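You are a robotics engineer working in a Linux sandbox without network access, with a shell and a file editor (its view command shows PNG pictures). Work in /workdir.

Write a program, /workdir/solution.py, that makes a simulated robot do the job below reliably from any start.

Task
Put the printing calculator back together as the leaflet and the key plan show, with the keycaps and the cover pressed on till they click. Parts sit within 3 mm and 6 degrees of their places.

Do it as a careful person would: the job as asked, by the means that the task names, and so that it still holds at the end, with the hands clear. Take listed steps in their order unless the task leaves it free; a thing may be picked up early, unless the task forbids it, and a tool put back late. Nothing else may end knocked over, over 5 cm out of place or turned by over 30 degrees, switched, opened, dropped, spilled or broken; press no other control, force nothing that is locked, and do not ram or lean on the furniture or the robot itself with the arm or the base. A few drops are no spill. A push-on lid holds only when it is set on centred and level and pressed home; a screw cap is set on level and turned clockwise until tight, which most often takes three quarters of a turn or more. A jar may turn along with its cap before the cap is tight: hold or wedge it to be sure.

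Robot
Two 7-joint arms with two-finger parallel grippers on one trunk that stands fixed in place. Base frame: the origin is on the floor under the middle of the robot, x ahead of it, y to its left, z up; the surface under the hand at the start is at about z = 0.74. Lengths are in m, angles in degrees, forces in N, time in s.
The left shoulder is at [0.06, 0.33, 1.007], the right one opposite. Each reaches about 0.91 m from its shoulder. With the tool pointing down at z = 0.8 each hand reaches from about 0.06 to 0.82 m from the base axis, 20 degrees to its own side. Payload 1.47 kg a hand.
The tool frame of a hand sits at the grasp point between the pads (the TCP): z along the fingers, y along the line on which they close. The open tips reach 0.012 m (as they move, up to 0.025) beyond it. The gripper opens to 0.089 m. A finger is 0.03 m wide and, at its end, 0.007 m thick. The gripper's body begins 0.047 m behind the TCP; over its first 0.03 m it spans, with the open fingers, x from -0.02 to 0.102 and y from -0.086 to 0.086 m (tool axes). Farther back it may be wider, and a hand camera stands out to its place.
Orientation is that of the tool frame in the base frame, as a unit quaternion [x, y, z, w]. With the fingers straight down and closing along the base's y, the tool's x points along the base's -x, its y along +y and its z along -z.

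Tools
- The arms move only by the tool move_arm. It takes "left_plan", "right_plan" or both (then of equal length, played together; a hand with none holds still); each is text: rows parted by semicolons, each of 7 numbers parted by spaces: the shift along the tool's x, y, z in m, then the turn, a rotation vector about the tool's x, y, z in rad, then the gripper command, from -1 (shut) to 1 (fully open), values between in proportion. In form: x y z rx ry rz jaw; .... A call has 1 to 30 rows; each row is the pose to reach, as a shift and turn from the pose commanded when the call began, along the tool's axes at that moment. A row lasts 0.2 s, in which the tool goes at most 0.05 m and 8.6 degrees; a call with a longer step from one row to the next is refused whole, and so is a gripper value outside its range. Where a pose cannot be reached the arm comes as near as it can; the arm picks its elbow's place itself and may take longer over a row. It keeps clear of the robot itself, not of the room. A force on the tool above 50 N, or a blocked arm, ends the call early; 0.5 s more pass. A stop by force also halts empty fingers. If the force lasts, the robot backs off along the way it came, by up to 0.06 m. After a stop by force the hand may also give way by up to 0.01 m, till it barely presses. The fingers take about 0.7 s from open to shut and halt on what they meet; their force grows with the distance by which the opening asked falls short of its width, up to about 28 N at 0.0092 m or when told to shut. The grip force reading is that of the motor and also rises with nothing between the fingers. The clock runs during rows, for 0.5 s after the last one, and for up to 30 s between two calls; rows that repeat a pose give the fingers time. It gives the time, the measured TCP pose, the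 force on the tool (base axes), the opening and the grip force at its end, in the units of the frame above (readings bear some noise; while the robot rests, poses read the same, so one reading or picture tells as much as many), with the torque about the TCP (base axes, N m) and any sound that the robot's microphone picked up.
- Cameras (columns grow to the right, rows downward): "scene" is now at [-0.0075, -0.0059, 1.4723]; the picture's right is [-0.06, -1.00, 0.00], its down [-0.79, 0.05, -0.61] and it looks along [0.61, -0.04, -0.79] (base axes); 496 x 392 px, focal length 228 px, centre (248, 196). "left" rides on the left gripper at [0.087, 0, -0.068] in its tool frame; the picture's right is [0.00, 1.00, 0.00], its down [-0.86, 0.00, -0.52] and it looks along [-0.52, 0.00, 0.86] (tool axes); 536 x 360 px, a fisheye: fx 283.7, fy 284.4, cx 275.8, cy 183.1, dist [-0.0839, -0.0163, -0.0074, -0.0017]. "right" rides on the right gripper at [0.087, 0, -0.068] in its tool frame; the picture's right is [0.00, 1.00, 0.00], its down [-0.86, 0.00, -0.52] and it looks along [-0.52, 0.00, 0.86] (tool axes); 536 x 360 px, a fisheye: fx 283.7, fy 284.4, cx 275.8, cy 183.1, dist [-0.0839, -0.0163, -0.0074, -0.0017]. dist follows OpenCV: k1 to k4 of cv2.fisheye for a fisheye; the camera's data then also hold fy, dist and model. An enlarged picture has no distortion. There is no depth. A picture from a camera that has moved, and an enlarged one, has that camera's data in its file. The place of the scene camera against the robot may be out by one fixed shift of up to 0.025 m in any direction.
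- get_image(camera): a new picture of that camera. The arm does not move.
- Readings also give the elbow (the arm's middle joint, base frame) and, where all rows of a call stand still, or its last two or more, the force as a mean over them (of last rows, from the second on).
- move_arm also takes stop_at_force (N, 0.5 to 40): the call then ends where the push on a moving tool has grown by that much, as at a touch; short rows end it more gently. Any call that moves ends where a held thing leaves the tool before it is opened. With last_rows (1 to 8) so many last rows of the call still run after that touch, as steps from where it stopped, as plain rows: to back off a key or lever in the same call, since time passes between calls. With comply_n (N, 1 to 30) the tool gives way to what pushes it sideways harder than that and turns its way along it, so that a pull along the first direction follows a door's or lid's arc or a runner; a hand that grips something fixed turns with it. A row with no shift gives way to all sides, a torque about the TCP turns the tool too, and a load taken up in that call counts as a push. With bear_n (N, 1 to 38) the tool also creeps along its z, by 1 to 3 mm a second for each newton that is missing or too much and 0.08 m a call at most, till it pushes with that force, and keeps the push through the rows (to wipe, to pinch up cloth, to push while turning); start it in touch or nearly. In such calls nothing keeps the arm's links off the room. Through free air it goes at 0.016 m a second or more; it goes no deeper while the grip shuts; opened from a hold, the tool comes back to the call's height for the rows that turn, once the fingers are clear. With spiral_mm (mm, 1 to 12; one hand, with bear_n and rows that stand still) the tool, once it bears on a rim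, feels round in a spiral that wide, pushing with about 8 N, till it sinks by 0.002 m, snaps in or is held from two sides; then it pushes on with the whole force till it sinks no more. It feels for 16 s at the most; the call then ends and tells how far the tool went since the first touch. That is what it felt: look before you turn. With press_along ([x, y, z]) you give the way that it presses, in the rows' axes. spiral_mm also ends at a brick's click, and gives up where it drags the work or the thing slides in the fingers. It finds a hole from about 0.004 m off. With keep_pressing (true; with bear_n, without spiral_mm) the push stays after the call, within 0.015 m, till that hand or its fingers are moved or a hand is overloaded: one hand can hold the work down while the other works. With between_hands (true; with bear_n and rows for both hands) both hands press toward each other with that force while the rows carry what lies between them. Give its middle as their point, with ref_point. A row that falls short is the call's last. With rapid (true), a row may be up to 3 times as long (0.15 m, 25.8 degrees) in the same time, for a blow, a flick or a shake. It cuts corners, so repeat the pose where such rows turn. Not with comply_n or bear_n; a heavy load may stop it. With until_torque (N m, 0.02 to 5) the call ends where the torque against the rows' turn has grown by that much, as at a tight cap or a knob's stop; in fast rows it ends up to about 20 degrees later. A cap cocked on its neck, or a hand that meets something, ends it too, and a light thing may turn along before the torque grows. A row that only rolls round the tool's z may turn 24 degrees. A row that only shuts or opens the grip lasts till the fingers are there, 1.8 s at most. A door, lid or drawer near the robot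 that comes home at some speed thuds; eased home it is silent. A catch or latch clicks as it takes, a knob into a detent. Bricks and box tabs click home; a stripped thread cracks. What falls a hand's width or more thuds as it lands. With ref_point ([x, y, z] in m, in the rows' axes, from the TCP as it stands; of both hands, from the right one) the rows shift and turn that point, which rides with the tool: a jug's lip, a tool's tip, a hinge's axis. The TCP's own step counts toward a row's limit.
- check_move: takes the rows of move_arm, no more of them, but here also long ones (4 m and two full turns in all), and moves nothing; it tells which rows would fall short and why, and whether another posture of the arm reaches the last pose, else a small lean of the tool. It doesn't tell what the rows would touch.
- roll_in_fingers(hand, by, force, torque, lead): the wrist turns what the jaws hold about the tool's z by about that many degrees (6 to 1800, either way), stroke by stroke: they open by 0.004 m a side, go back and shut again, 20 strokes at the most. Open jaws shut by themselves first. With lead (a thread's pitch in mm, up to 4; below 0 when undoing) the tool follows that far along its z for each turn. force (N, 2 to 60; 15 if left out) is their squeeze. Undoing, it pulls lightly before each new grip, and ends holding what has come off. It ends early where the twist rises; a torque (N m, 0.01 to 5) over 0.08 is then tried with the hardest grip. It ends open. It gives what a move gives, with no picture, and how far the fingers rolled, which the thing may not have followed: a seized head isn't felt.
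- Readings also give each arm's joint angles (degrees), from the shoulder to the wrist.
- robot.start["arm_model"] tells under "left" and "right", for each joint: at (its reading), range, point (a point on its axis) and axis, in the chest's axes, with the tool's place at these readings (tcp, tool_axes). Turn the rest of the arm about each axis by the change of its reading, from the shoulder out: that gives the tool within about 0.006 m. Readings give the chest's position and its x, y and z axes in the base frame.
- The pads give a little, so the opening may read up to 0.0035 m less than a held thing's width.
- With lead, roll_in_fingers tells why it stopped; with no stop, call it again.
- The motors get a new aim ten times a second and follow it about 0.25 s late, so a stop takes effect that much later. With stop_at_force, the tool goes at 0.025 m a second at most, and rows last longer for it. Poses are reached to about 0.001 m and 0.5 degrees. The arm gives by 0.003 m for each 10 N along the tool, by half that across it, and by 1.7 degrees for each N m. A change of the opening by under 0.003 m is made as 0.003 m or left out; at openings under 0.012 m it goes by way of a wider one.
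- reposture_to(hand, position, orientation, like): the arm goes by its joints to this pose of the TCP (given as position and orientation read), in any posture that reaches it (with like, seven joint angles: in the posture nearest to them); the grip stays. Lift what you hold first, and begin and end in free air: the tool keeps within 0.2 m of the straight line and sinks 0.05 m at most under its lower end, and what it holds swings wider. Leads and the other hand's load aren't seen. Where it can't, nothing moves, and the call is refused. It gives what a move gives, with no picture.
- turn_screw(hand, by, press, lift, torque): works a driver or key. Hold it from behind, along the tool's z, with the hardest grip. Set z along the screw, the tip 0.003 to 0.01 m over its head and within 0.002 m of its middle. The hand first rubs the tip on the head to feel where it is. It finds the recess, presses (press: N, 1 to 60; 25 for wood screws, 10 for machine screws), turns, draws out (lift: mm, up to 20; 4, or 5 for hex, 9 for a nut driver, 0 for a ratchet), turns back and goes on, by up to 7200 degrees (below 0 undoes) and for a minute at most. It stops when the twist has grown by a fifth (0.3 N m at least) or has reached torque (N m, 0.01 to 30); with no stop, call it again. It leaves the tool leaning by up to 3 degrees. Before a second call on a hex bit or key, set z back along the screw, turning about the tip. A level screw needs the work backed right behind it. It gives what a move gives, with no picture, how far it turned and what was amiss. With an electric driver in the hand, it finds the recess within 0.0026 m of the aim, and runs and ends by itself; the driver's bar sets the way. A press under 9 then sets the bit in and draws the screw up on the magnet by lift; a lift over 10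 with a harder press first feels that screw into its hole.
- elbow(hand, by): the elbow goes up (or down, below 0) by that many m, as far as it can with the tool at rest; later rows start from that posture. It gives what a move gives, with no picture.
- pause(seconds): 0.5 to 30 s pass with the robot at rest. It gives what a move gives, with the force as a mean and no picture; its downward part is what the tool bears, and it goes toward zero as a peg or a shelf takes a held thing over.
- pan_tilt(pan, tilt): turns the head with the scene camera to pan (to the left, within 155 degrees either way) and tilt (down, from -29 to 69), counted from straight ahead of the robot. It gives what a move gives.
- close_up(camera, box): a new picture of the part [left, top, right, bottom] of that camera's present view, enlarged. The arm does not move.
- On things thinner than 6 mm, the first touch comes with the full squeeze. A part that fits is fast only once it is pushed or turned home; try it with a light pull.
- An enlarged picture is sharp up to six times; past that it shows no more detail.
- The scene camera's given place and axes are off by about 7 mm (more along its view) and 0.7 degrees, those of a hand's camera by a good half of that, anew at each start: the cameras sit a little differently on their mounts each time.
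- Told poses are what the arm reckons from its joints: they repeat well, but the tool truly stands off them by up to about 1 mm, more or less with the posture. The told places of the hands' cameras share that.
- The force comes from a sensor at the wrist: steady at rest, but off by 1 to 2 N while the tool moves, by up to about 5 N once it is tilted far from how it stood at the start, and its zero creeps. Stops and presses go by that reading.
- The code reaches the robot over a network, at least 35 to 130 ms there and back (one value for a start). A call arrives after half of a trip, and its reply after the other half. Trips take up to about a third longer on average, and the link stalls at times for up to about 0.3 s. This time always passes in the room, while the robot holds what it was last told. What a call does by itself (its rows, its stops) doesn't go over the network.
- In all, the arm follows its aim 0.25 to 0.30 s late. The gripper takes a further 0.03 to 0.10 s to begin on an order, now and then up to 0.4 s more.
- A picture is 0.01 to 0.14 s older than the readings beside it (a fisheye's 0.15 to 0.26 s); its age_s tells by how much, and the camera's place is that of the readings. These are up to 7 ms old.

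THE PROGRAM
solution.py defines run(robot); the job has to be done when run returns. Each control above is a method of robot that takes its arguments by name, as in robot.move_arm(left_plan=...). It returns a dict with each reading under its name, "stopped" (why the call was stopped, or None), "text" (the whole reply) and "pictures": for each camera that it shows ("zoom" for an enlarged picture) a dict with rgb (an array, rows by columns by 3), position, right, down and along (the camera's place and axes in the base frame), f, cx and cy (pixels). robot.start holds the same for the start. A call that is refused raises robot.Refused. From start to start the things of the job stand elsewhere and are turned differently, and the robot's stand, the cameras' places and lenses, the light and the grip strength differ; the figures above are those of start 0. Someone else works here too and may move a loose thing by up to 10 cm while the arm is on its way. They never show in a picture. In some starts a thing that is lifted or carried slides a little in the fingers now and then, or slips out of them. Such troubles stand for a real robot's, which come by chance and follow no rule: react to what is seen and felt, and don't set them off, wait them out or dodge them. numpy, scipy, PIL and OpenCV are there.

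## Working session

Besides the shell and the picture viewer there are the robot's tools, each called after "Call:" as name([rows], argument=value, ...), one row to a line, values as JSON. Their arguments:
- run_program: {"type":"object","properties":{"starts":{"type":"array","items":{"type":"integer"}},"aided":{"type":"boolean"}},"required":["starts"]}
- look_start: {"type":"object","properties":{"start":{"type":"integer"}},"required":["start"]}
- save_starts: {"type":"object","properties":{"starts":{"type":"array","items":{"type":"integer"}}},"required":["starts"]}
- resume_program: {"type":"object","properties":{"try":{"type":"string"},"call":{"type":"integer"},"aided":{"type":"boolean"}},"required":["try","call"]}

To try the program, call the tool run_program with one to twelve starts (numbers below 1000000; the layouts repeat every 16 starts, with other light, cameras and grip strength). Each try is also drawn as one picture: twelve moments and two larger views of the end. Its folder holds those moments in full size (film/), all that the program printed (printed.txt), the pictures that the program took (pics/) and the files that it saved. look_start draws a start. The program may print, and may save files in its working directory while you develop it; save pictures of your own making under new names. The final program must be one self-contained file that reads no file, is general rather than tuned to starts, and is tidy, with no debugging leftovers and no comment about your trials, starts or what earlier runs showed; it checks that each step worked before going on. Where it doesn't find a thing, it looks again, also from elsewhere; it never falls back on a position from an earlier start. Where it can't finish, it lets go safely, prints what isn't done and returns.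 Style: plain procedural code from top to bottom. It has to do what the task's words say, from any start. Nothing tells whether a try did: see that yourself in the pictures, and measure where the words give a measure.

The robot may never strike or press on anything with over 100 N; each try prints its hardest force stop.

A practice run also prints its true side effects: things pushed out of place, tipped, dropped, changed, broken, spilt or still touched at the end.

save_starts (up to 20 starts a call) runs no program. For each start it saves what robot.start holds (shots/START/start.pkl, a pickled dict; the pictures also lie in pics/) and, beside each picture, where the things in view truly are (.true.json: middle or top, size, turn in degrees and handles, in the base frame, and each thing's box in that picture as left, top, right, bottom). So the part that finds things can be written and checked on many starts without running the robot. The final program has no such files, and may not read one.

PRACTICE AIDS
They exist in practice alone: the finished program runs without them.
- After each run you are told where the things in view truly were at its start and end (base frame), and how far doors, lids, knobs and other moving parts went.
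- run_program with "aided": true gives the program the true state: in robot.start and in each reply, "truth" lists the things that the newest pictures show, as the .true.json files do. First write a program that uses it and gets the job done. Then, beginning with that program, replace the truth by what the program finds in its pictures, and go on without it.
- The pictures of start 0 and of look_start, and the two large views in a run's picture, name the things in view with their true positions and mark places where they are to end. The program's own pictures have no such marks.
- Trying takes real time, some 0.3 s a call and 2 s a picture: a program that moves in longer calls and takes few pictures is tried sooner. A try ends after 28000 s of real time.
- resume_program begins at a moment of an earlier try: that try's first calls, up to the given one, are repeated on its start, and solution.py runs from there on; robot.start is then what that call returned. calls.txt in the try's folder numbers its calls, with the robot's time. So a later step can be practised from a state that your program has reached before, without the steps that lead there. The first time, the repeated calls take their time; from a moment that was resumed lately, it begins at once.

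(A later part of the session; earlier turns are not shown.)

```bash
cd /workdir && cat src/g_plan.py src/h_survey.py
```

```text
# ---------------------------------------------------------------- choosing grips

OPENING, HOVER = 8, 45.0
PITCHES = (0, 10, -10, 20, -20, 30, -30, 40, -40, 50, -50)


def tool_on(yaw, pitch, gap, spare):
    """The tool pose whose fingers end level with the origin, pitched about the line on which they close.

    The lower corner of pitched pads lies spare mm beyond the origin.
    """
    pose = turn("z", yaw) @ turn("y", 180 + pitch)
    side = np.sign(-pitch)
    corner = apply(pose, (13 * side, 0, tip_length(gap) - 3))
    return shift(*np.r_[unit(pose[:2, 0]) * side * spare, 3] - corner) @ pose


def grip_at(pose, width, cost=0.0, opening=OPENING, play=2):
    """A way to hold a part: the tool's pose in the part's frame, the width between the pads, and their gap before.

    The shut pads may stand wider by play.
    """
    return SimpleNamespace(pose=pose, width=width, cost=cost, gap=width + opening, play=play)


@cache
def grips_of(name):
    """The ways to hold a part that stands upright."""
    kind, grips = kind_of(name), []
    for (yaw, width, depth, along), flip, pitch in product(kind.holds, (0, 180), PITCHES):
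        spare = min(13, abs(apply(turn("z", yaw), kind.size)[0]) / 4)
        pose = turn("z", yaw) @ shift(along, 0, kind.size[2] / 2 - depth) @ tool_on(flip, pitch, width, spare)
        grips.append(grip_at(pose, width, abs(along) / 15 + abs(depth - kind.holds[0][2]) / 4))
    return grips


@cache
def corner_grips(name):
    """Grips across a corner of the part, by which it can be turned from one face onto the next."""
    grips = []
    for yaw, over, flip, pitch in product(range(0, 360, 90), (0, 180), (0, 180), (35, 55)):
        axes = turn("z", yaw) @ turn("x", over)
        size = size_in(name, inv(axes))
        tool = turn("y", 180 + pitch) @ turn("z", flip)
        x, _, z = 4.2 - size / 2 - apply(tool, grid((-13, 13), [0], tip_length(size[1]) - 3)).min(0)
        if size[1] + OPENING < FULL_GAP and not (kind_of(name).round and yaw % 180):
            grips.append(grip_at(axes @ shift(x, 0, z) @ tool, size[1]))
    return grips


@cache
def tight_grips(name, face):
    """Grips from this face with just the tips or corners of the pads, for a part that lies between other things."""
    holds = ([0], [10.5], (0, -20, 20, -24, 24)) if name == "platen" else ((0, 90), (9, 6.5, 4.5), (0, -5, 5))
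    grips = []
    for yaw, depth, along, flip, pitch in product(*holds, (0, 180), PITCHES):
        axes = inv(FACES_UP[face]) @ turn("z", yaw)
        size = size_in(name, inv(axes))
        pose = axes @ shift(along, 0, size[2] / 2 - depth) @ tool_on(flip, pitch, size[1], 0)
        cost = max(9 - depth, 0) / 1.5 + abs(along) / 10
        grips += [grip_at(pose, size[1], cost + (OPENING - opening) / 4, opening) for opening in (OPENING, 4)]
    return grips


@cache
def slanting_grips(name):
    """Grips that meet a long part at a slant, for more reach."""
    kind, grips = kind_of(name), []
    for part, flip, pitch in product((0.6, -0.6, 1, -1), (0, 180), PITCHES):
        slant = turn("z", 40 * part) @ shift(z=-5) if kind.round else turn("x", 16 * part)
        pose = slant @ tool_on(flip, pitch, kind.size[1], 13)
        grips.append(grip_at(pose, kind.size[1], 2 * abs(part), 40 if kind.round else 16, play=6))
    return grips


def strain(job, hand, tools):
    """How awkward each pose is for this arm; infinite where it, or the hover above it, is out of reach."""
    stretch, spin = wrist(job, hand, tools)
    lean = np.degrees(np.arccos(np.clip(-tools[..., 2, 2], -1, 1)))
    across = np.maximum(-SIDE[hand] * tools[..., 1, 3], 0)
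    cost = (lean / 10 + 4 * np.maximum(-tools[..., 2, 0], 0) + (spin / 130) ** 2 + np.maximum(stretch - 610, 0) / 30
            + (across / 150) ** 2)
    possible = within_reach(job, hand, tools) & within_reach(job, hand, shift(z=HOVER) @ tools) & (lean < 68)
    return np.where(possible, cost, np.inf)


def cramp(job, tool, gap, blocks):
    """How tight it is round the gripper; infinite where it would touch something."""
    space = room(job, tool, gap, blocks)
    return np.inf if space < 0.5 else max(4 - space, 0) / 2


def alike(name, pose):
    """The poses in which the part lies just as it does in this one."""
    rolls = (0, 15, -15) if kind_of(name).round else (0,)
    turns = (0,) if name in STEMS else range(0, 360, kind_of(name).period)
    return [pose @ turn("z", yaw) @ turn("x", roll) for yaw in turns for roll in rolls]


def plan(job, name, start, goal, grips=None):
    """The easiest way to carry a part from the start to the goal; None if there is none."""
    grips = grips or (corner_grips(name) if tumbled(name, start) or tumbled(name, goal) else grips_of(name))
    poses = [np.array(alike(name, end)) for end in (start, goal)]
    tools = [np.array([options @ grip.pose for grip in grips]) for options in poses]
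    costs = np.array([strain(job, hand, tools[0])[:, :, None] + strain(job, hand, tools[1])[:, None] for hand in HANDS])
    costs += [[[[grip.cost + 2 * job.failed.count((hand, id(grip)))]] for grip in grips] for hand in HANDS]
    blocks = obstacles(job, but=name)
    tightness = cache(lambda end, g, i: cramp(job, tools[end][g, i], grips[g].gap, blocks))
    best, best_cost = None, np.inf
    for h, g, i, j in zip(*np.unravel_index(costs.argsort(None), costs.shape)):
        cost = costs[h, g, i, j]
        for end, option in enumerate((i, j)):
            if cost < best_cost:
                cost += tightness(end, g, option)
        if cost < best_cost:
            best_cost = cost
            best = SimpleNamespace(cost=cost, name=name, hand=HANDS[h], grip=grips[g],
                                   start=poses[0][i], goal=poses[1][j])
    return best


def way_to_seat(job, name, start):
    return plan(job, name, start, job.calculator @ shift(z=kind_of(name).free) @ SEATS[name])


def free_places(job, name, yaw, keep_clear):
    """A few places on the table with room for the part, turned so, and for the gripper round it; the handiest first."""
    length, width, height = kind_of(name).size
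    places = grid(range(300, 701, 20), range(-480, 481, 20), TABLE + height / 2)
    spine = apply(turn("z", yaw), grid(np.linspace(-0.5, 0.5, 5) * max(length - width, 0), [0], 0))
    points = (spine[:, None] + places).reshape(-1, 3)
    borders = shows(job.map, np.minimum(job.map.to_edge, job.map.to_boards), points)
    space = np.minimum(distances(points, obstacles(job, but=name) + keep_clear), borders - 30)
    space = space.reshape(len(spine), -1).min(0) - 0.7 * width
    costs = np.maximum(45 - space, 0) / 8 + norm(places[:, :2] - (480, 0), axis=1) / 100
    costs[space < 15] = np.inf
    chosen = []
    while len(chosen) < 5 and costs.min() < np.inf:
        chosen.append(places[costs.argmin()])
        costs[norm(places - chosen[-1], axis=1) < 90] = np.inf
    return chosen


def cost_of(way):
    return way.cost if way else np.inf


def way_aside(job, name, keep_clear=(), falls=FACES_UP[:1], onward=lambda pose: 0, grips=None):
    """The easiest way to a free place on the table, counting what onward gives as the cost of going on from there."""
    best, best_cost = None, np.inf
    for yaw in heading(job.loose[name]) + np.arange(0, 360 if name in STEMS else kind_of(name).period, 45):
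        for (rank, place), fall in product(enumerate(free_places(job, name, yaw, list(keep_clear))), falls):
            goal = lying(name, place, yaw, fall)
            way = plan(job, name, job.loose[name], goal, grips)
            cost = cost_of(way) + rank / 2
            if cost < best_cost:
                cost += onward(goal)
            if cost < best_cost:
                best, best_cost = way, cost
    return best


def way_upright(job, name):
    """A way to lay a fallen part upright, or else onto a side from which it can be."""
    def onward(pose):
        return min(cost_of(plan(job, name, pose, lying(name, pose[:3, 3], yaw))) for yaw in range(0, 360, 45))

    return way_aside(job, name) or way_aside(job, name, falls=FALLS[1:], onward=onward)


def way_out(job, name):
    """A way to take a part that no plain grip gets at, and to lay it on the table with the same face up."""
    start, blocks = job.loose[name], obstacles(job, but=name)
    face = face_up(start)
    slanting = slanting_grips(name) if name in ("platen", "cover") else []
    tight = [] if name in ("cover", "roll") else tight_grips(name, face)
    grips = [grip for grip in slanting + tight
             if any(cramp(job, pose @ grip.pose, grip.gap, blocks) < np.inf for pose in alike(name, start))]
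    grips = sorted(grips, key=lambda grip: grip.cost)[:150]
    return way_aside(job, name, falls=[FACES_UP[face]], grips=grips) if grips else None


def fingertips_on(job, places, blocks):
    """The hand, and the tool's pose on a place, by which the shut fingertips best bear on these; None if they can't."""
    options = list(product(HANDS, [tool_on(yaw, pitch, 0, 0) for yaw in range(0, 360, 90) for pitch in PITCHES[:9]]))
    costs = [sum(strain(job, hand, place @ tips) + cramp(job, place @ tips, 0, blocks) for place in places)
             + sum(apart(places[0] @ tips, job.aim[hand])) / 60 for hand, tips in options]
    return options[np.argmin(costs)] if min(costs) < np.inf else None


def way_to_slide(job, name):
    """The best way to slide or roll a part, with the fingertips on its top, to where it is easier to grip; or None."""
    kind, start, blocks = kind_of(name), job.loose[name], obstacles(job, but=name)
    grips = tight_grips(name, face_up(start)) if kind.falls is FALLS else None
    core = apply(start, core_of(name))
    height = (kind.size / 2 / (abs(start[2, :3]) + 1e-9)).min()
    top = shift(*start[:3, 3] - height * DOWN) @ turn("z", heading(start if kind.round else job.calculator))
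    if distances(core + 5 * DOWN, [(job.calculator, corners) for corners in KEY_BLOCKS]).min() == 0:
        return None

    def overlap(move):
        return np.count_nonzero(distances(core + move, blocks) == 0)

    def over_case(move):
        return (abs(apply(inv(job.calculator), start[:3, 3] + move)[:2]) < CASE.max(0)[:2] - 5).all()

    best, best_cost = None, cost_of(plan(job, name, start, start, grips)) - 1
    for bearing in (90, 270) if kind.round else range(0, 360, 45):
        for length in (3, 5, 7, 9, 11, 13, 16, 20, 25, 32, 40):
            move = (top @ turn("z", bearing))[:3, 0] * length
            if length / 15 > best_cost or over_case(move) != over_case(0) or overlap(move) > overlap(0):
                break
            cost = length / 15 + cost_of(plan(job, name, shift(*move) @ start, shift(*move) @ start, grips))
            roll = move * kind.round
            places = [shift(*(move + roll) * part - roll / 2) @ top for part in (0, 0.5, 1)]
            touch = cost < best_cost and fingertips_on(job, places, blocks)
            if touch:
                best = SimpleNamespace(hand=touch[0], tool=places[0] @ touch[1], stroke=move + roll, move=move)
                best_cost = cost
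    return best


# ---------------------------------------------------------------- the table as the scene camera shows it

MAP_LOW, MAP_HIGH, FARTHEST = (220, -680), (1040, 620), 950


def places_in(view, mask, name):
    kind = kind_of(name)
    axes = [np.arange(low, high, kind.grain) for low, high in zip(MAP_LOW, MAP_HIGH)]
    centres = np.stack(np.meshgrid(*axes, TABLE + kind.size[2] / 2), -1).reshape(-1, 3)
    return centres[shows(view, mask.astype(np.float32), centres) > 0.5, :2]


def picture_table(job, pan):
    for hand in HANDS:
        park(job, hand)
    job.robot.pan_tilt(pan=pan, tilt=52)
    job.lens["scene"] = job.robot.get_image(camera="scene")["pictures"]["scene"]
    return [close_up(job, "scene", block(x0, x1, y, y + 440, TABLE, TABLE + 50))
            for x0, x1 in ((240, 580), (580, 1020)) for y in (-670, -250, 170)]


def find_rest(top, taken):
    """The pose of the wooden rest, which shows by the shaded sides of its pegs and rails; None if it doesn't."""
    green = top.image[..., 1]
    shade = np.clip((cv2.medianBlur(green.astype(np.uint8), 15) / (green + 1) - 1.03) / 0.1, 0, 1)
    shade *= ~grown(shrunk(taken, 4), 12) & (top.to_edge > 25) & (top.ground[..., 0] < FARTHEST)
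    top.colours["shade"] = cv2.GaussianBlur(shade.astype(np.float32), (0, 0), 1.5)
    busy = cv2.GaussianBlur(top.colours["shade"], (0, 0), 35)
    found = spot([top], "rest", places_in(top, busy > 0.35 * busy.max(), "rest"))
    P("   rest", found and found[0][0])  # DBG
    return found[0][1] if found and found[0][0] > 0.15 else None


def map_table(job, pan):
    """Notes where the table, the calculator, the boards and the rest are, with the head turned by pan.

    Gives the view from above, with the islands where parts may lie; None if the calculator doesn't show.
    """
    top = top_view(picture_table(job, pan), MAP_LOW, MAP_HIGH)
    wood = (top.colours["wood"] > 0.5) & top.seen
    bare = top.ground[shrunk(wood, 12)][::7]
    table = grown(covered(top, [(np.eye(4), np.vstack([bare, bare * (0, 1, 1) + (MAP_HIGH[0], 0, 0)]))]), 12)
    top.to_edge = distance_map(~table)
    blue_keys = cv2.blur(top.colours["blue"], (9, 9)) > 0.6
    pose = find_calculator(job, top, places_in(top, grown(blue_keys, 120), "calculator"))
    if pose is None and (job.map is None or fit_calculator(job, top, job.calculator, NEARBY, (3, 2, 1, 0.6))[1] < 0.4):
        return None
    if pose is not None and (np.array(apart(pose, job.calculator)) > (8, 1.5)).any():
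        job.calculator = pose
    solid = table & ~wood & ~grown(covered(top, calculator_blocks(job)), 3)
    core = grown(shrunk(table & ~grown(shrunk(~solid, 7), 7), 48), 48)
    top.boards = shrunk(core, 25) | grown(core, 25) & solid & (top.colours["slate"] < 0.3)
    top.islands = solid & ~top.boards & (top.to_edge > 8) & (top.ground[..., 0] < FARTHEST)
    rest = find_rest(top, solid | ~table | covered(top, calculator_blocks(job)))
    job.rest = job.rest if rest is None else rest
    job.map = SimpleNamespace(pose=top.pose, f=top.f, centre=top.centre,
                              to_edge=top.to_edge, to_boards=distance_map(top.boards))
    return top


def leads_in(view, mask, names):
    """Where loose parts of these kinds seem to lie within the mask: a list of kinds and poses."""
    leads = []
    for name in names:
        for score, pose in spot([view], name, places_in(view, mask, name), most=14 if name == "cap" else 1):
            if score > 0.45:
                leads.append((name, pose))
                mask = mask & ~covered(view, [(pose, box(kind_of(name).size + 4))])
    return leads
```

Call:
run_program(starts=[112,113,114,115,116,117,118,119,120], aided=false)

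```text
start 112: the program ran to its end; ended at 915 s after 710 calls; force stops 0; side effects: none; picture: runs/031_start112/film.png
truly, at the start (base frame, m): printing calculator middle [0.545, 0.0, 0.765], turned -90.0 degrees; platen roller middle [0.523, -0.156, 0.751], turned 69.0 degrees; ink cartridge middle [0.618, -0.264, 0.751], turned 113.0 degrees; tally roll middle [0.467, -0.415, 0.764], turned 0.0 degrees; number keycap middle [0.457, 0.298, 0.747], turned -180.0 degrees; number keycap middle [0.551, 0.42, 0.747], turned -39.0 degrees; number keycap middle [0.43, 0.252, 0.747], turned 34.0 degrees; number keycap middle [0.518, 0.298, 0.747], turned 9.0 degrees; number keycap middle [0.408, 0.169, 0.747], turned -5.0 degrees; number keycap middle [0.595, 0.123, 0.747], turned 92.0 degrees; number keycap middle [0.438, 0.211, 0.747], turned 115.0 degrees; number keycap middle [0.385, 0.076, 0.747], turned -138.0 degrees; number keycap middle [0.713, 0.088, 0.747], turned -178.0 degrees; number keycap middle [0.535, 0.245, 0.747], turned 59.0 degrees; number keycap middle [0.646, 0.147, 0.747], turned -52.0 degrees; number keycap middle [0.57, 0.197, 0.747], turned -78.0 degrees
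truly, at the end (base frame, m): printing calculator middle [0.545, 0.0, 0.765], turned -90.0 degrees; platen roller middle [0.576, 0.026, 0.784], turned 90.0 degrees; ink cartridge middle [0.576, -0.044, 0.781], turned -90.0 degrees; tally roll middle [0.638, 0.024, 0.794], turned 90.0 degrees; number keycap middle [0.497, 0.031, 0.78], turned -90.0 degrees; number keycap middle [0.443, 0.031, 0.78], turned -90.0 degrees; number keycap middle [0.47, 0.058, 0.78], turned -90.0 degrees; number keycap middle [0.524, 0.031, 0.78], turned -90.0 degrees; number keycap middle [0.47, 0.004, 0.78], turned -90.0 degrees; number keycap middle [0.524, 0.058, 0.78], turned -90.0 degrees; number keycap middle [0.443, 0.004, 0.78], turned -88.0 degrees; number keycap middle [0.497, 0.058, 0.78], turned -91.0 degrees; number keycap middle [0.524, 0.004, 0.78], turned -90.0 degrees; number keycap middle [0.47, 0.031, 0.78], turned -90.0 degrees; number keycap middle [0.443, 0.058, 0.78], turned -90.0 degrees; number keycap middle [0.497, 0.004, 0.78], turned -90.0 degrees
All parts are in their seats.

start 113: the program ran to its end; ended at 898 s after 700 calls; force stops 0; side effects: none; picture: runs/031_start113/film.png
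truly, at the start (base frame, m): printing calculator middle [0.594, -0.117, 0.765], turned -92.0 degrees; platen roller middle [0.46, -0.278, 0.748], turned 48.0 degrees; ink cartridge middle [0.724, -0.261, 0.751], turned -169.0 degrees; tally roll middle [0.504, -0.488, 0.764], turned 156.0 degrees; number keycap middle [0.704, 0.012, 0.747], turned -15.0 degrees; number keycap middle [0.513, 0.071, 0.747], turned -88.0 degrees; number keycap middle [0.654, 0.326, 0.747], turned 57.0 degrees; number keycap middle [0.567, 0.074, 0.747], turned 33.0 degrees; number keycap middle [0.583, 0.228, 0.747], turned -75.0 degrees; number keycap middle [0.431, -0.079, 0.747], turned 34.0 degrees; number keycap middle [0.648, 0.033, 0.747], turned 87.0 degrees; number keycap middle [0.684, 0.109, 0.747], turned -71.0 degrees; number keycap middle [0.57, 0.119, 0.747], turned -123.0 degrees; number keycap middle [0.621, 0.276, 0.747], turned 169.0 degrees; number keycap middle [0.682, 0.174, 0.747], turned -45.0 degrees; number keycap middle [0.552, 0.164, 0.747], turned -156.0 degrees
truly, at the end (base frame, m): printing calculator middle [0.594, -0.117, 0.765], turned -92.0 degrees; platen roller middle [0.626, -0.093, 0.784], turned 88.0 degrees; ink cartridge middle [0.623, -0.162, 0.781], turned -92.0 degrees; tally roll middle [0.688, -0.097, 0.794], turned 88.0 degrees; number keycap middle [0.547, -0.085, 0.78], turned -92.0 degrees; number keycap middle [0.493, -0.083, 0.78], turned -92.0 degrees; number keycap middle [0.521, -0.057, 0.78], turned -93.0 degrees; number keycap middle [0.574, -0.086, 0.78], turned -92.0 degrees; number keycap middle [0.519, -0.111, 0.78], turned -92.0 degrees; number keycap middle [0.575, -0.059, 0.78], turned -92.0 degrees; number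 keycap middle [0.492, -0.11, 0.78], turned -93.0 degrees; number keycap middle [0.548, -0.058, 0.78], turned -92.0 degrees; number keycap middle [0.573, -0.113, 0.78], turned -92.0 degrees; number keycap middle [0.52, -0.084, 0.78], turned -92.0 degrees; number keycap middle [0.494, -0.056, 0.78], turned -92.0 degrees; number keycap middle [0.546, -0.112, 0.78], turned -93.0 degrees
All parts are in their seats.

start 114: the program ran to its end; ended at 1076 s after 812 calls; force stops 0; side effects: none; picture: runs/031_start114/film.png
truly, at the start (base frame, m): printing calculator middle [0.602, -0.012, 0.765], turned -90.0 degrees; platen roller middle [0.732, -0.197, 0.748], turned -49.0 degrees; ink cartridge middle [0.775, 0.093, 0.751], turned -179.0 degrees; tally roll middle [0.633, -0.356, 0.766], turned -28.0 degrees; number keycap middle [0.469, 0.299, 0.747], turned 69.0 degrees; number keycap middle [0.626, 0.112, 0.747], turned -21.0 degrees; number keycap middle [0.594, 0.216, 0.747], turned 135.0 degrees; number keycap middle [0.68, 0.202, 0.747], turned 133.0 degrees; number keycap middle [0.542, 0.154, 0.747], turned -19.0 degrees; number keycap middle [0.543, 0.196, 0.747], turned -71.0 degrees; number keycap middle [0.806, 0.193, 0.747], turned 77.0 degrees; number keycap middle [0.697, 0.275, 0.747], turned 166.0 degrees; number keycap middle [0.808, 0.148, 0.747], turned 102.0 degrees; number keycap middle [0.696, 0.122, 0.747], turned 86.0 degrees; number keycap middle [0.608, 0.263, 0.747], turned 89.0 degrees; number keycap middle [0.65, 0.347, 0.747], turned 19.0 degrees
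truly, at the end (base frame, m): printing calculator middle [0.602, -0.012, 0.765], turned -90.0 degrees; platen roller middle [0.633, 0.014, 0.784], turned 90.0 degrees; ink cartridge middle [0.632, -0.056, 0.781], turned 90.0 degrees; tally roll middle [0.694, 0.012, 0.794], turned -90.0 degrees; number keycap middle [0.554, 0.019, 0.78], turned -90.0 degrees; number keycap middle [0.5, 0.019, 0.78], turned -90.0 degrees; number keycap middle [0.527, 0.046, 0.78], turned -90.0 degrees; number keycap middle [0.581, 0.019, 0.78], turned -88.0 degrees; number keycap middle [0.527, -0.008, 0.78], turned -91.0 degrees; number keycap middle [0.581, 0.046, 0.78], turned -90.0 degrees; number keycap middle [0.5, -0.008, 0.78], turned -91.0 degrees; number keycap middle [0.554, 0.046, 0.78], turned -89.0 degrees; number keycap middle [0.581, -0.008, 0.78], turned -90.0 degrees; number keycap middle [0.527, 0.019, 0.78], turned -90.0 degrees; number keycap middle [0.5, 0.046, 0.78], turned -88.0 degrees; number keycap middle [0.554, -0.008, 0.78], turned -91.0 degrees
All parts are in their seats.

start 115: the program ran to its end; ended at 995 s after 737 calls; force stops 0; side effects: none; picture: runs/031_start115/film.png
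truly, at the start (base frame, m): printing calculator middle [0.647, 0.063, 0.765], turned -95.0 degrees; platen roller middle [0.5, -0.265, 0.748], turned -170.0 degrees; ink cartridge middle [0.76, 0.196, 0.751], turned -12.0 degrees; tally roll middle [0.498, -0.129, 0.764], turned -1.0 degrees; number keycap middle [0.55, 0.217, 0.747], turned 60.0 degrees; number keycap middle [0.808, 0.132, 0.747], turned 11.0 degrees; number keycap middle [0.526, 0.3, 0.747], turned 146.0 degrees; number keycap middle [0.658, 0.392, 0.747], turned -40.0 degrees; number keycap middle [0.503, 0.419, 0.747], turned -36.0 degrees; number keycap middle [0.653, 0.317, 0.747], turned 106.0 degrees; number keycap middle [0.583, 0.266, 0.747], turned -51.0 degrees; number keycap middle [0.663, 0.212, 0.747], turned 115.0 degrees; number keycap middle [0.519, -0.059, 0.747], turned -152.0 degrees; number keycap middle [0.488, 0.114, 0.747], turned 127.0 degrees; number keycap middle [0.739, 0.339, 0.747], turned -11.0 degrees; number keycap middle [0.592, 0.217, 0.747], turned -83.0 degrees
truly, at the end (base frame, m): printing calculator middle [0.647, 0.063, 0.765], turned -95.0 degrees; platen roller middle [0.68, 0.085, 0.784], turned -95.0 degrees; ink cartridge middle [0.674, 0.017, 0.781], turned -94.0 degrees; tally roll middle [0.743, 0.079, 0.794], turned 85.0 degrees; number keycap middle [0.601, 0.098, 0.78], turned -95.0 degrees; number keycap middle [0.548, 0.103, 0.78], turned -95.0 degrees; number keycap middle [0.577, 0.127, 0.78], turned -95.0 degrees; number keycap middle [0.628, 0.096, 0.78], turned -95.0 degrees; number keycap middle [0.572, 0.074, 0.78], turned -95.0 degrees; number keycap middle [0.631, 0.123, 0.78], turned -95.0 degrees; number keycap middle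 [0.545, 0.076, 0.78], turned -95.0 degrees; number keycap middle [0.604, 0.125, 0.78], turned -95.0 degrees; number keycap middle [0.626, 0.069, 0.78], turned -94.0 degrees; number keycap middle [0.575, 0.1, 0.78], turned -93.0 degrees; number keycap middle [0.55, 0.13, 0.78], turned -96.0 degrees; number keycap middle [0.599, 0.071, 0.78], turned -95.0 degrees
All parts are in their seats.

start 116: the program ran to its end; ended at 1140 s after 807 calls; force stops 0; side effects: none; picture: runs/031_start116/film.png
truly, at the start (base frame, m): printing calculator middle [0.697, -0.073, 0.765], turned -89.0 degrees; platen roller middle [0.843, -0.266, 0.748], turned -59.0 degrees; ink cartridge middle [0.569, -0.207, 0.751], turned -154.0 degrees; tally roll middle [0.535, -0.294, 0.764], turned -19.0 degrees; number keycap middle [0.61, 0.164, 0.747], turned 162.0 degrees; number keycap middle [0.773, 0.072, 0.747], turned 70.0 degrees; number keycap middle [0.617, 0.108, 0.747], turned 87.0 degrees; number keycap middle [0.768, 0.295, 0.747], turned -78.0 degrees; number keycap middle [0.678, 0.351, 0.747], turned 67.0 degrees; number keycap middle [0.533, 0.047, 0.747], turned -6.0 degrees; number keycap middle [0.527, -0.007, 0.747], turned 19.0 degrees; number keycap middle [0.866, 0.111, 0.747], turned -114.0 degrees; number keycap middle [0.687, 0.082, 0.747], turned -103.0 degrees; number keycap middle [0.671, 0.146, 0.747], turned 57.0 degrees; number keycap middle [0.624, 0.22, 0.747], turned 170.0 degrees; number keycap middle [0.706, 0.302, 0.747], turned 132.0 degrees
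truly, at the end (base frame, m): printing calculator middle [0.697, -0.073, 0.765], turned -89.0 degrees; platen roller middle [0.728, -0.047, 0.784], turned 90.0 degrees; ink cartridge middle [0.729, -0.116, 0.781], turned -89.0 degrees; tally roll middle [0.79, -0.047, 0.794], turned -89.0 degrees; number keycap middle [0.649, -0.042, 0.78], turned -90.0 degrees; number keycap middle [0.595, -0.043, 0.78], turned -87.0 degrees; number keycap middle [0.621, -0.015, 0.78], turned -90.0 degrees; number keycap middle [0.676, -0.042, 0.78], turned -90.0 degrees; number keycap middle [0.622, -0.069, 0.78], turned -91.0 degrees; number keycap middle [0.675, -0.015, 0.78], turned -89.0 degrees; number keycap middle [0.595, -0.07, 0.78], turned -89.0 degrees; number keycap middle [0.648, -0.015, 0.78], turned -89.0 degrees; number keycap middle [0.676, -0.069, 0.78], turned -89.0 degrees; number keycap middle [0.622, -0.042, 0.78], turned -90.0 degrees; number keycap middle [0.594, -0.016, 0.78], turned -90.0 degrees; number keycap middle [0.649, -0.069, 0.78], turned -89.0 degrees
All parts are in their seats.

start 117: the program ran to its end; ended at 608 s after 415 calls; force stops 0; side effects: none; picture: runs/031_start117/film.png
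truly, at the start (base frame, m): printing calculator middle [0.585, -0.103, 0.765], turned -92.0 degrees; platen roller middle [0.398, -0.011, 0.748], turned 83.0 degrees; ink cartridge middle [0.504, -0.501, 0.751], turned -139.0 degrees; tally roll middle [0.591, -0.25, 0.764], turned -27.0 degrees; number keycap middle [0.537, 0.032, 0.747], turned 138.0 degrees; number keycap middle [0.53, 0.111, 0.747], turned 172.0 degrees; number keycap middle [0.486, 0.048, 0.747], turned 28.0 degrees; number keycap middle [0.398, 0.339, 0.747], turned -19.0 degrees; number keycap middle [0.659, 0.114, 0.747], turned -121.0 degrees; number keycap middle [0.416, 0.146, 0.747], turned -137.0 degrees; number keycap middle [0.533, 0.244, 0.747], turned 177.0 degrees; number keycap middle [0.456, 0.24, 0.747], turned -42.0 degrees; number keycap middle [0.412, -0.096, 0.747], turned -127.0 degrees; number keycap middle [0.672, 0.281, 0.747], turned 141.0 degrees; number keycap middle [0.672, 0.185, 0.747], turned -132.0 degrees; number keycap middle [0.374, 0.082, 0.747], turned 160.0 degrees
truly, at the end (base frame, m): printing calculator middle [0.585, -0.103, 0.765], turned -92.0 degrees; platen roller middle [0.617, -0.08, 0.784], turned 88.0 degrees; ink cartridge middle [0.614, -0.149, 0.781], turned -92.0 degrees; tally roll middle [0.591, -0.25, 0.764], turned -27.0 degrees; number keycap middle [0.537, 0.032, 0.747], turned 138.0 degrees; number keycap middle [0.53, 0.111, 0.747], turned 172.0 degrees; number keycap middle [0.486, 0.048, 0.747], turned 28.0 degrees; number keycap middle [0.398, 0.339, 0.747], turned -19.0 degrees; number keycap middle [0.659, 0.114, 0.747], turned -121.0 degrees; number keycap middle [0.416, 0.146, 0.747], turned -137.0 degrees; number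 keycap middle [0.533, 0.244, 0.747], turned 177.0 degrees; number keycap middle [0.456, 0.24, 0.747], turned -42.0 degrees; number keycap middle [0.412, -0.096, 0.747], turned -127.0 degrees; number keycap middle [0.672, 0.281, 0.747], turned 141.0 degrees; number keycap middle [0.672, 0.185, 0.747], turned -132.0 degrees; number keycap middle [0.374, 0.082, 0.747], turned 160.0 degrees
Not fitted: cover, roll, 7, 8, 9, 4, 5, 6, 1, 2, 3, 0, 00, .

start 118: the program ran to its end; ended at 1302 s after 936 calls; force stops 0; side effects: none; picture: runs/031_start118/film.png
truly, at the start (base frame, m): printing calculator middle [0.807, -0.027, 0.765], turned 179.0 degrees; platen roller middle [0.75, -0.319, 0.748], turned -136.0 degrees; ink cartridge middle [0.803, -0.21, 0.751], turned -71.0 degrees; tally roll middle [0.544, -0.225, 0.764], turned 20.0 degrees; number keycap middle [0.648, 0.143, 0.747], turned 106.0 degrees; number keycap middle [0.636, -0.121, 0.747], turned 89.0 degrees; number keycap middle [0.611, 0.233, 0.747], turned -1.0 degrees; number keycap middle [0.589, 0.056, 0.747], turned -100.0 degrees; number keycap middle [0.773, 0.276, 0.747], turned -112.0 degrees; number keycap middle [0.523, 0.299, 0.747], turned 82.0 degrees; number keycap middle [0.56, 0.211, 0.747], turned 145.0 degrees; number keycap middle [0.582, 0.01, 0.747], turned -80.0 degrees; number keycap middle [0.665, -0.173, 0.747], turned -99.0 degrees; number keycap middle [0.677, -0.007, 0.747], turned 147.0 degrees; number keycap middle [0.662, 0.083, 0.747], turned -148.0 degrees; number keycap middle [0.661, 0.19, 0.747], turned 159.0 degrees
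truly, at the end (base frame, m): printing calculator middle [0.656, -0.033, 0.765], turned 175.0 degrees; platen roller middle [0.678, -0.066, 0.784], turned 174.0 degrees; ink cartridge middle [0.61, -0.059, 0.781], turned -5.0 degrees; tally roll middle [0.672, -0.128, 0.794], turned 175.0 degrees; number keycap middle [0.692, 0.012, 0.78], turned 175.0 degrees; number keycap middle [0.697, 0.066, 0.78], turned 173.0 degrees; number keycap middle [0.721, 0.037, 0.78], turned 174.0 degrees; number keycap middle [0.689, -0.015, 0.78], turned 174.0 degrees; number keycap middle [0.667, 0.042, 0.78], turned 174.0 degrees; number keycap middle [0.716, -0.017, 0.78], turned 174.0 degrees; number keycap middle [0.67, 0.069, 0.78], turned 174.0 degrees; number keycap middle [0.718, 0.01, 0.78], turned 174.0 degrees; number keycap middle [0.662, -0.012, 0.78], turned 175.0 degrees; number keycap middle [0.694, 0.039, 0.78], turned 174.0 degrees; number keycap middle [0.724, 0.063, 0.78], turned 175.0 degrees; number keycap middle [0.665, 0.015, 0.78], turned 175.0 degrees
All parts are in their seats.

start 119: the program ran to its end; ended at 1054 s after 804 calls; force stops 0; side effects: none; picture: runs/031_start119/film.png
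truly, at the start (base frame, m): printing calculator middle [0.515, -0.059, 0.765], turned -94.0 degrees; platen roller middle [0.696, -0.146, 0.748], turned -122.0 degrees; ink cartridge middle [0.592, -0.205, 0.751], turned 81.0 degrees; tally roll middle [0.712, -0.306, 0.764], turned 167.0 degrees; number keycap middle [0.463, 0.064, 0.747], turned 62.0 degrees; number keycap middle [0.507, 0.066, 0.747], turned -137.0 degrees; number keycap middle [0.625, 0.212, 0.747], turned 132.0 degrees; number keycap middle [0.566, 0.234, 0.747], turned -42.0 degrees; number keycap middle [0.705, -0.024, 0.747], turned -104.0 degrees; number keycap middle [0.529, 0.183, 0.747], turned 172.0 degrees; number keycap middle [0.575, 0.179, 0.747], turned 155.0 degrees; number keycap middle [0.557, 0.071, 0.747], turned 71.0 degrees; number keycap middle [0.356, -0.064, 0.747], turned 130.0 degrees; number keycap middle [0.458, 0.287, 0.747], turned -84.0 degrees; number keycap middle [0.618, 0.321, 0.747], turned -28.0 degrees; number keycap middle [0.419, 0.113, 0.747], turned -147.0 degrees
truly, at the end (base frame, m): printing calculator middle [0.515, -0.059, 0.765], turned -94.0 degrees; platen roller middle [0.548, -0.037, 0.784], turned -94.0 degrees; ink cartridge middle [0.543, -0.105, 0.781], turned 86.0 degrees; tally roll middle [0.611, -0.041, 0.794], turned 86.0 degrees; number keycap middle [0.47, -0.025, 0.78], turned -94.0 degrees; number keycap middle [0.416, -0.021, 0.78], turned -95.0 degrees; number keycap middle [0.445, 0.004, 0.78], turned -94.0 degrees; number keycap middle [0.497, -0.027, 0.78], turned -94.0 degrees; number keycap middle [0.441, -0.05, 0.78], turned -93.0 degrees; number keycap middle [0.499, 0.0, 0.78], turned -94.0 degrees; number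 keycap middle [0.414, -0.048, 0.78], turned -94.0 degrees; number keycap middle [0.472, 0.002, 0.78], turned -94.0 degrees; number keycap middle [0.495, -0.054, 0.78], turned -94.0 degrees; number keycap middle [0.443, -0.023, 0.78], turned -94.0 degrees; number keycap middle [0.418, 0.006, 0.78], turned -94.0 degrees; number keycap middle [0.468, -0.052, 0.78], turned -93.0 degrees
All parts are in their seats.

start 120: the program ran to its end; ended at 1043 s after 777 calls; force stops 0; side effects: none; picture: runs/031_start120/film.png
truly, at the start (base frame, m): printing calculator middle [0.556, -0.075, 0.765], turned -92.0 degrees; platen roller middle [0.503, -0.423, 0.75], turned 105.0 degrees; ink cartridge middle [0.403, -0.341, 0.751], turned -148.0 degrees; tally roll middle [0.445, -0.234, 0.766], turned 163.0 degrees; number keycap middle [0.41, 0.298, 0.747], turned 148.0 degrees; number keycap middle [0.529, 0.081, 0.747], turned -136.0 degrees; number keycap middle [0.653, 0.071, 0.747], turned -164.0 degrees; number keycap middle [0.522, 0.281, 0.747], turned -146.0 degrees; number keycap middle [0.479, 0.22, 0.747], turned 127.0 degrees; number keycap middle [0.618, 0.25, 0.747], turned 68.0 degrees; number keycap middle [0.564, 0.161, 0.747], turned 44.0 degrees; number keycap middle [0.589, 0.389, 0.747], turned 41.0 degrees; number keycap middle [0.611, 0.138, 0.747], turned -82.0 degrees; number keycap middle [0.378, -0.042, 0.747], turned -148.0 degrees; number keycap middle [0.58, 0.282, 0.747], turned 82.0 degrees; number keycap middle [0.385, 0.025, 0.747], turned -43.0 degrees
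truly, at the end (base frame, m): printing calculator middle [0.556, -0.075, 0.765], turned -92.0 degrees; platen roller middle [0.588, -0.051, 0.784], turned -93.0 degrees; ink cartridge middle [0.585, -0.12, 0.781], turned -92.0 degrees; tally roll middle [0.65, -0.054, 0.794], turned 88.0 degrees; number keycap middle [0.509, -0.042, 0.78], turned -92.0 degrees; number keycap middle [0.455, -0.04, 0.78], turned -93.0 degrees; number keycap middle [0.483, -0.014, 0.78], turned -93.0 degrees; number keycap middle [0.536, -0.043, 0.78], turned -91.0 degrees; number keycap middle [0.481, -0.068, 0.78], turned -92.0 degrees; number keycap middle [0.537, -0.016, 0.78], turned -92.0 degrees; number keycap middle [0.454, -0.067, 0.78], turned -90.0 degrees; number keycap middle [0.51, -0.015, 0.78], turned -90.0 degrees; number keycap middle [0.535, -0.07, 0.78], turned -92.0 degrees; number keycap middle [0.482, -0.041, 0.78], turned -92.0 degrees; number keycap middle [0.456, -0.013, 0.78], turned -95.0 degrees; number keycap middle [0.508, -0.069, 0.78], turned -92.0 degrees
All parts are in their seats.
```

```bash
cd /workdir; ls runs/031_start117 runs/031_start117/film; ls runs/031_start117/pics | wc -l; cut -c1-150 runs/031_start117/calls.txt | sed -n 150,415p | awk '{print}' | head -300
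```

```text
runs/031_start117:
calls.txt
film
film.png
pics
printed.txt
solution.py

runs/031_start117/film:
00_0s.png
01_24s.png
02_63s.png
03_90s.png
04_123s.png
05_155s.png
06_215s.png
07_267s.png
08_351s.png
09_442s.png
10_576s.png
11_608s.png
222
150 200.0 s move_arm
151 202.2 s move_arm
152 203.4 s move_arm
153 204.6 s move_arm
154 207.3 s move_arm
155 209.0 s move_arm
156 210.7 s reposture_to
157 212.4 s move_arm
158 212.5 s close_up
159 212.6 s close_up
160 214.6 s move_arm
161 214.6 s close_up
162 214.7 s close_up
163 216.1 s move_arm
164 217.7 s move_arm
165 218.9 s move_arm
166 220.1 s move_arm
167 222.9 s move_arm
168 224.1 s move_arm
169 225.5 s move_arm
170 225.5 s close_up
171 225.8 s close_up
172 227.4 s move_arm
173 229.6 s reposture_to
174 231.6 s reposture_to
175 234.8 s move_arm
176 234.9 s close_up
177 236.2 s move_arm
178 238.6 s move_arm
179 239.9 s move_arm
180 240.9 s move_arm
181 243.7 s move_arm
182 245.3 s move_arm
183 246.5 s reposture_to
184 248.5 s reposture_to
185 251.1 s move_arm
186 251.1 s close_up
187 251.2 s close_up
188 253.2 s move_arm
189 253.2 s close_up
190 253.3 s close_up
191 254.7 s move_arm
192 256.9 s move_arm
193 258.1 s move_arm
194 259.5 s move_arm
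195 259.5 s close_up
196 259.8 s close_up
197 261.4 s move_arm
198 262.9 s reposture_to
199 265.2 s move_arm
200 265.4 s close_up
201 266.8 s move_arm
202 269.4 s move_arm
203 271.3 s move_arm
204 272.3 s move_arm
205 275.1 s move_arm
206 276.6 s move_arm
207 278.6 s reposture_to
208 280.2 s reposture_to
209 281.4 s move_arm
210 282.4 s pan_tilt
211 282.5 s get_image
212 282.6 s close_up
213 282.6 s close_up
214 282.7 s close_up
215 282.8 s close_up
216 282.8 s close_up
217 282.9 s close_up
218 288.3 s reposture_to
219 290.8 s reposture_to
220 293.0 s move_arm
221 293.1 s close_up
222 295.8 s move_arm
223 298.5 s reposture_to
224 300.1 s move_arm
225 300.1 s close_up
226 302.1 s move_arm
227 306.7 s reposture_to
228 308.3 s move_arm
229 308.3 s close_up
230 310.2 s move_arm
231 312.9 s reposture_to
232 314.3 s move_arm
233 314.3 s close_up
234 322.4 s move_arm
235 324.1 s reposture_to
236 325.4 s reposture_to
237 326.8 s move_arm
238 326.9 s close_up
239 330.4 s move_arm
240 333.1 s reposture_to
241 334.5 s move_arm
242 334.5 s close_up
243 338.2 s move_arm
244 342.9 s reposture_to
245 344.3 s move_arm
246 344.3 s close_up
247 347.9 s move_arm
248 350.6 s reposture_to
249 352.1 s move_arm
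250 352.1 s close_up
251 355.7 s move_arm
252 357.5 s reposture_to
253 358.9 s move_arm
254 359.0 s close_up
255 360.6 s move_arm
256 361.8 s reposture_to
257 363.2 s move_arm
258 363.3 s close_up
259 365.0 s move_arm
260 366.1 s reposture_to
261 367.9 s move_arm
262 368.0 s close_up
263 369.9 s move_arm
264 372.6 s reposture_to
265 374.2 s move_arm
266 374.3 s close_up
267 376.2 s move_arm
268 380.9 s reposture_to
269 382.6 s move_arm
270 382.7 s close_up
271 384.6 s move_arm
272 387.3 s reposture_to
273 388.7 s move_arm
274 388.8 s close_up
275 396.8 s move_arm
276 399.3 s reposture_to
277 401.6 s reposture_to
278 402.8 s move_arm
279 404.3 s reposture_to
280 405.7 s reposture_to
281 407.0 s reposture_to
282 408.4 s move_arm
283 408.5 s close_up
284 410.1 s move_arm
285 412.3 s reposture_to
286 413.7 s reposture_to
287 415.9 s reposture_to
288 417.1 s move_arm
289 418.5 s reposture_to
290 420.1 s reposture_to
291 421.6 s reposture_to
292 423.0 s move_arm
293 423.1 s close_up
294 424.7 s move_arm
295 426.2 s reposture_to
296 427.8 s reposture_to
297 429.4 s reposture_to
298 430.6 s move_arm
299 432.3 s reposture_to
300 434.5 s reposture_to
301 436.5 s reposture_to
302 438.6 s move_arm
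303 438.7 s close_up
304 440.0 s move_arm
305 442.1 s reposture_to
306 443.7 s reposture_to
307 445.3 s reposture_to
308 446.5 s move_arm
309 448.3 s reposture_to
310 450.0 s reposture_to
311 451.4 s move_arm
312 451.4 s close_up
313 452.9 s move_arm
314 454.9 s reposture_to
315 457.0 s move_arm
316 457.1 s close_up
317 458.6 s move_arm
318 460.3 s reposture_to
319 461.7 s reposture_to
320 462.9 s move_arm
321 464.8 s reposture_to
322 466.4 s reposture_to
323 467.8 s move_arm
324 467.9 s close_up
325 469.7 s move_arm
326 471.4 s reposture_to
327 473.3 s reposture_to
328 474.4 s move_arm
329 476.0 s reposture_to
330 478.2 s reposture_to
331 480.4 s move_arm
332 480.4 s close_up
333 482.0 s move_arm
334 483.1 s reposture_to
335 484.7 s move_arm
336 484.7 s close_up
337 486.6 s move_arm
338 489.4 s reposture_to
339 491.1 s move_arm
340 491.2 s close_up
341 493.1 s move_arm
342 497.7 s reposture_to
343 499.3 s move_arm
344 499.4 s close_up
345 501.2 s move_arm
346 503.9 s reposture_to
347 505.3 s move_arm
348 505.4 s close_up
349 513.0 s move_arm
350 515.4 s reposture_to
351 516.9 s reposture_to
352 518.9 s move_arm
353 520.6 s reposture_to
354 522.1 s reposture_to
355 523.5 s move_arm
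356 523.6 s close_up
357 525.2 s move_arm
358 527.0 s reposture_to
359 528.4 s move_arm
360 528.4 s close_up
361 530.0 s move_arm
362 532.4 s reposture_to
363 533.8 s reposture_to
364 535.4 s reposture_to
365 537.3 s move_arm
366 539.4 s reposture_to
367 540.8 s move_arm
368 540.8 s close_up
369 542.5 s move_arm
370 544.5 s reposture_to
371 545.7 s move_arm
372 547.3 s reposture_to
373 548.8 s reposture_to
374 550.2 s move_arm
375 550.3 s close_up
376 551.8 s move_arm
377 553.5 s reposture_to
378 554.9 s reposture_to
379 556.1 s move_arm
380 558.3 s reposture_to
381 559.9 s reposture_to
382 562.1 s move_arm
383 562.1 s close_up
384 563.7 s move_arm
385 565.7 s reposture_to
386 567.1 s move_arm
387 567.2 s close_up
388 568.8 s move_arm
389 571.2 s reposture_to
390 572.8 s reposture_to
391 573.9 s move_arm
392 576.1 s reposture_to
393 577.5 s reposture_to
394 579.7 s move_arm
395 579.8 s close_up
396 581.5 s move_arm
397 583.5 s reposture_to
398 584.9 s move_arm
399 585.0 s close_up
400 586.8 s move_arm
401 588.8 s reposture_to
402 590.3 s reposture_to
403 591.5 s move_arm
404 593.5 s reposture_to
405 594.9 s move_arm
406 595.0 s close_up
407 596.4 s move_arm
408 598.4 s reposture_to
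409 599.6 s move_arm
410 601.6 s reposture_to
411 603.0 s move_arm
412 603.1 s close_up
413 605.0 s move_arm
414 607.0 s reposture_to
415 608.2 s move_arm
```

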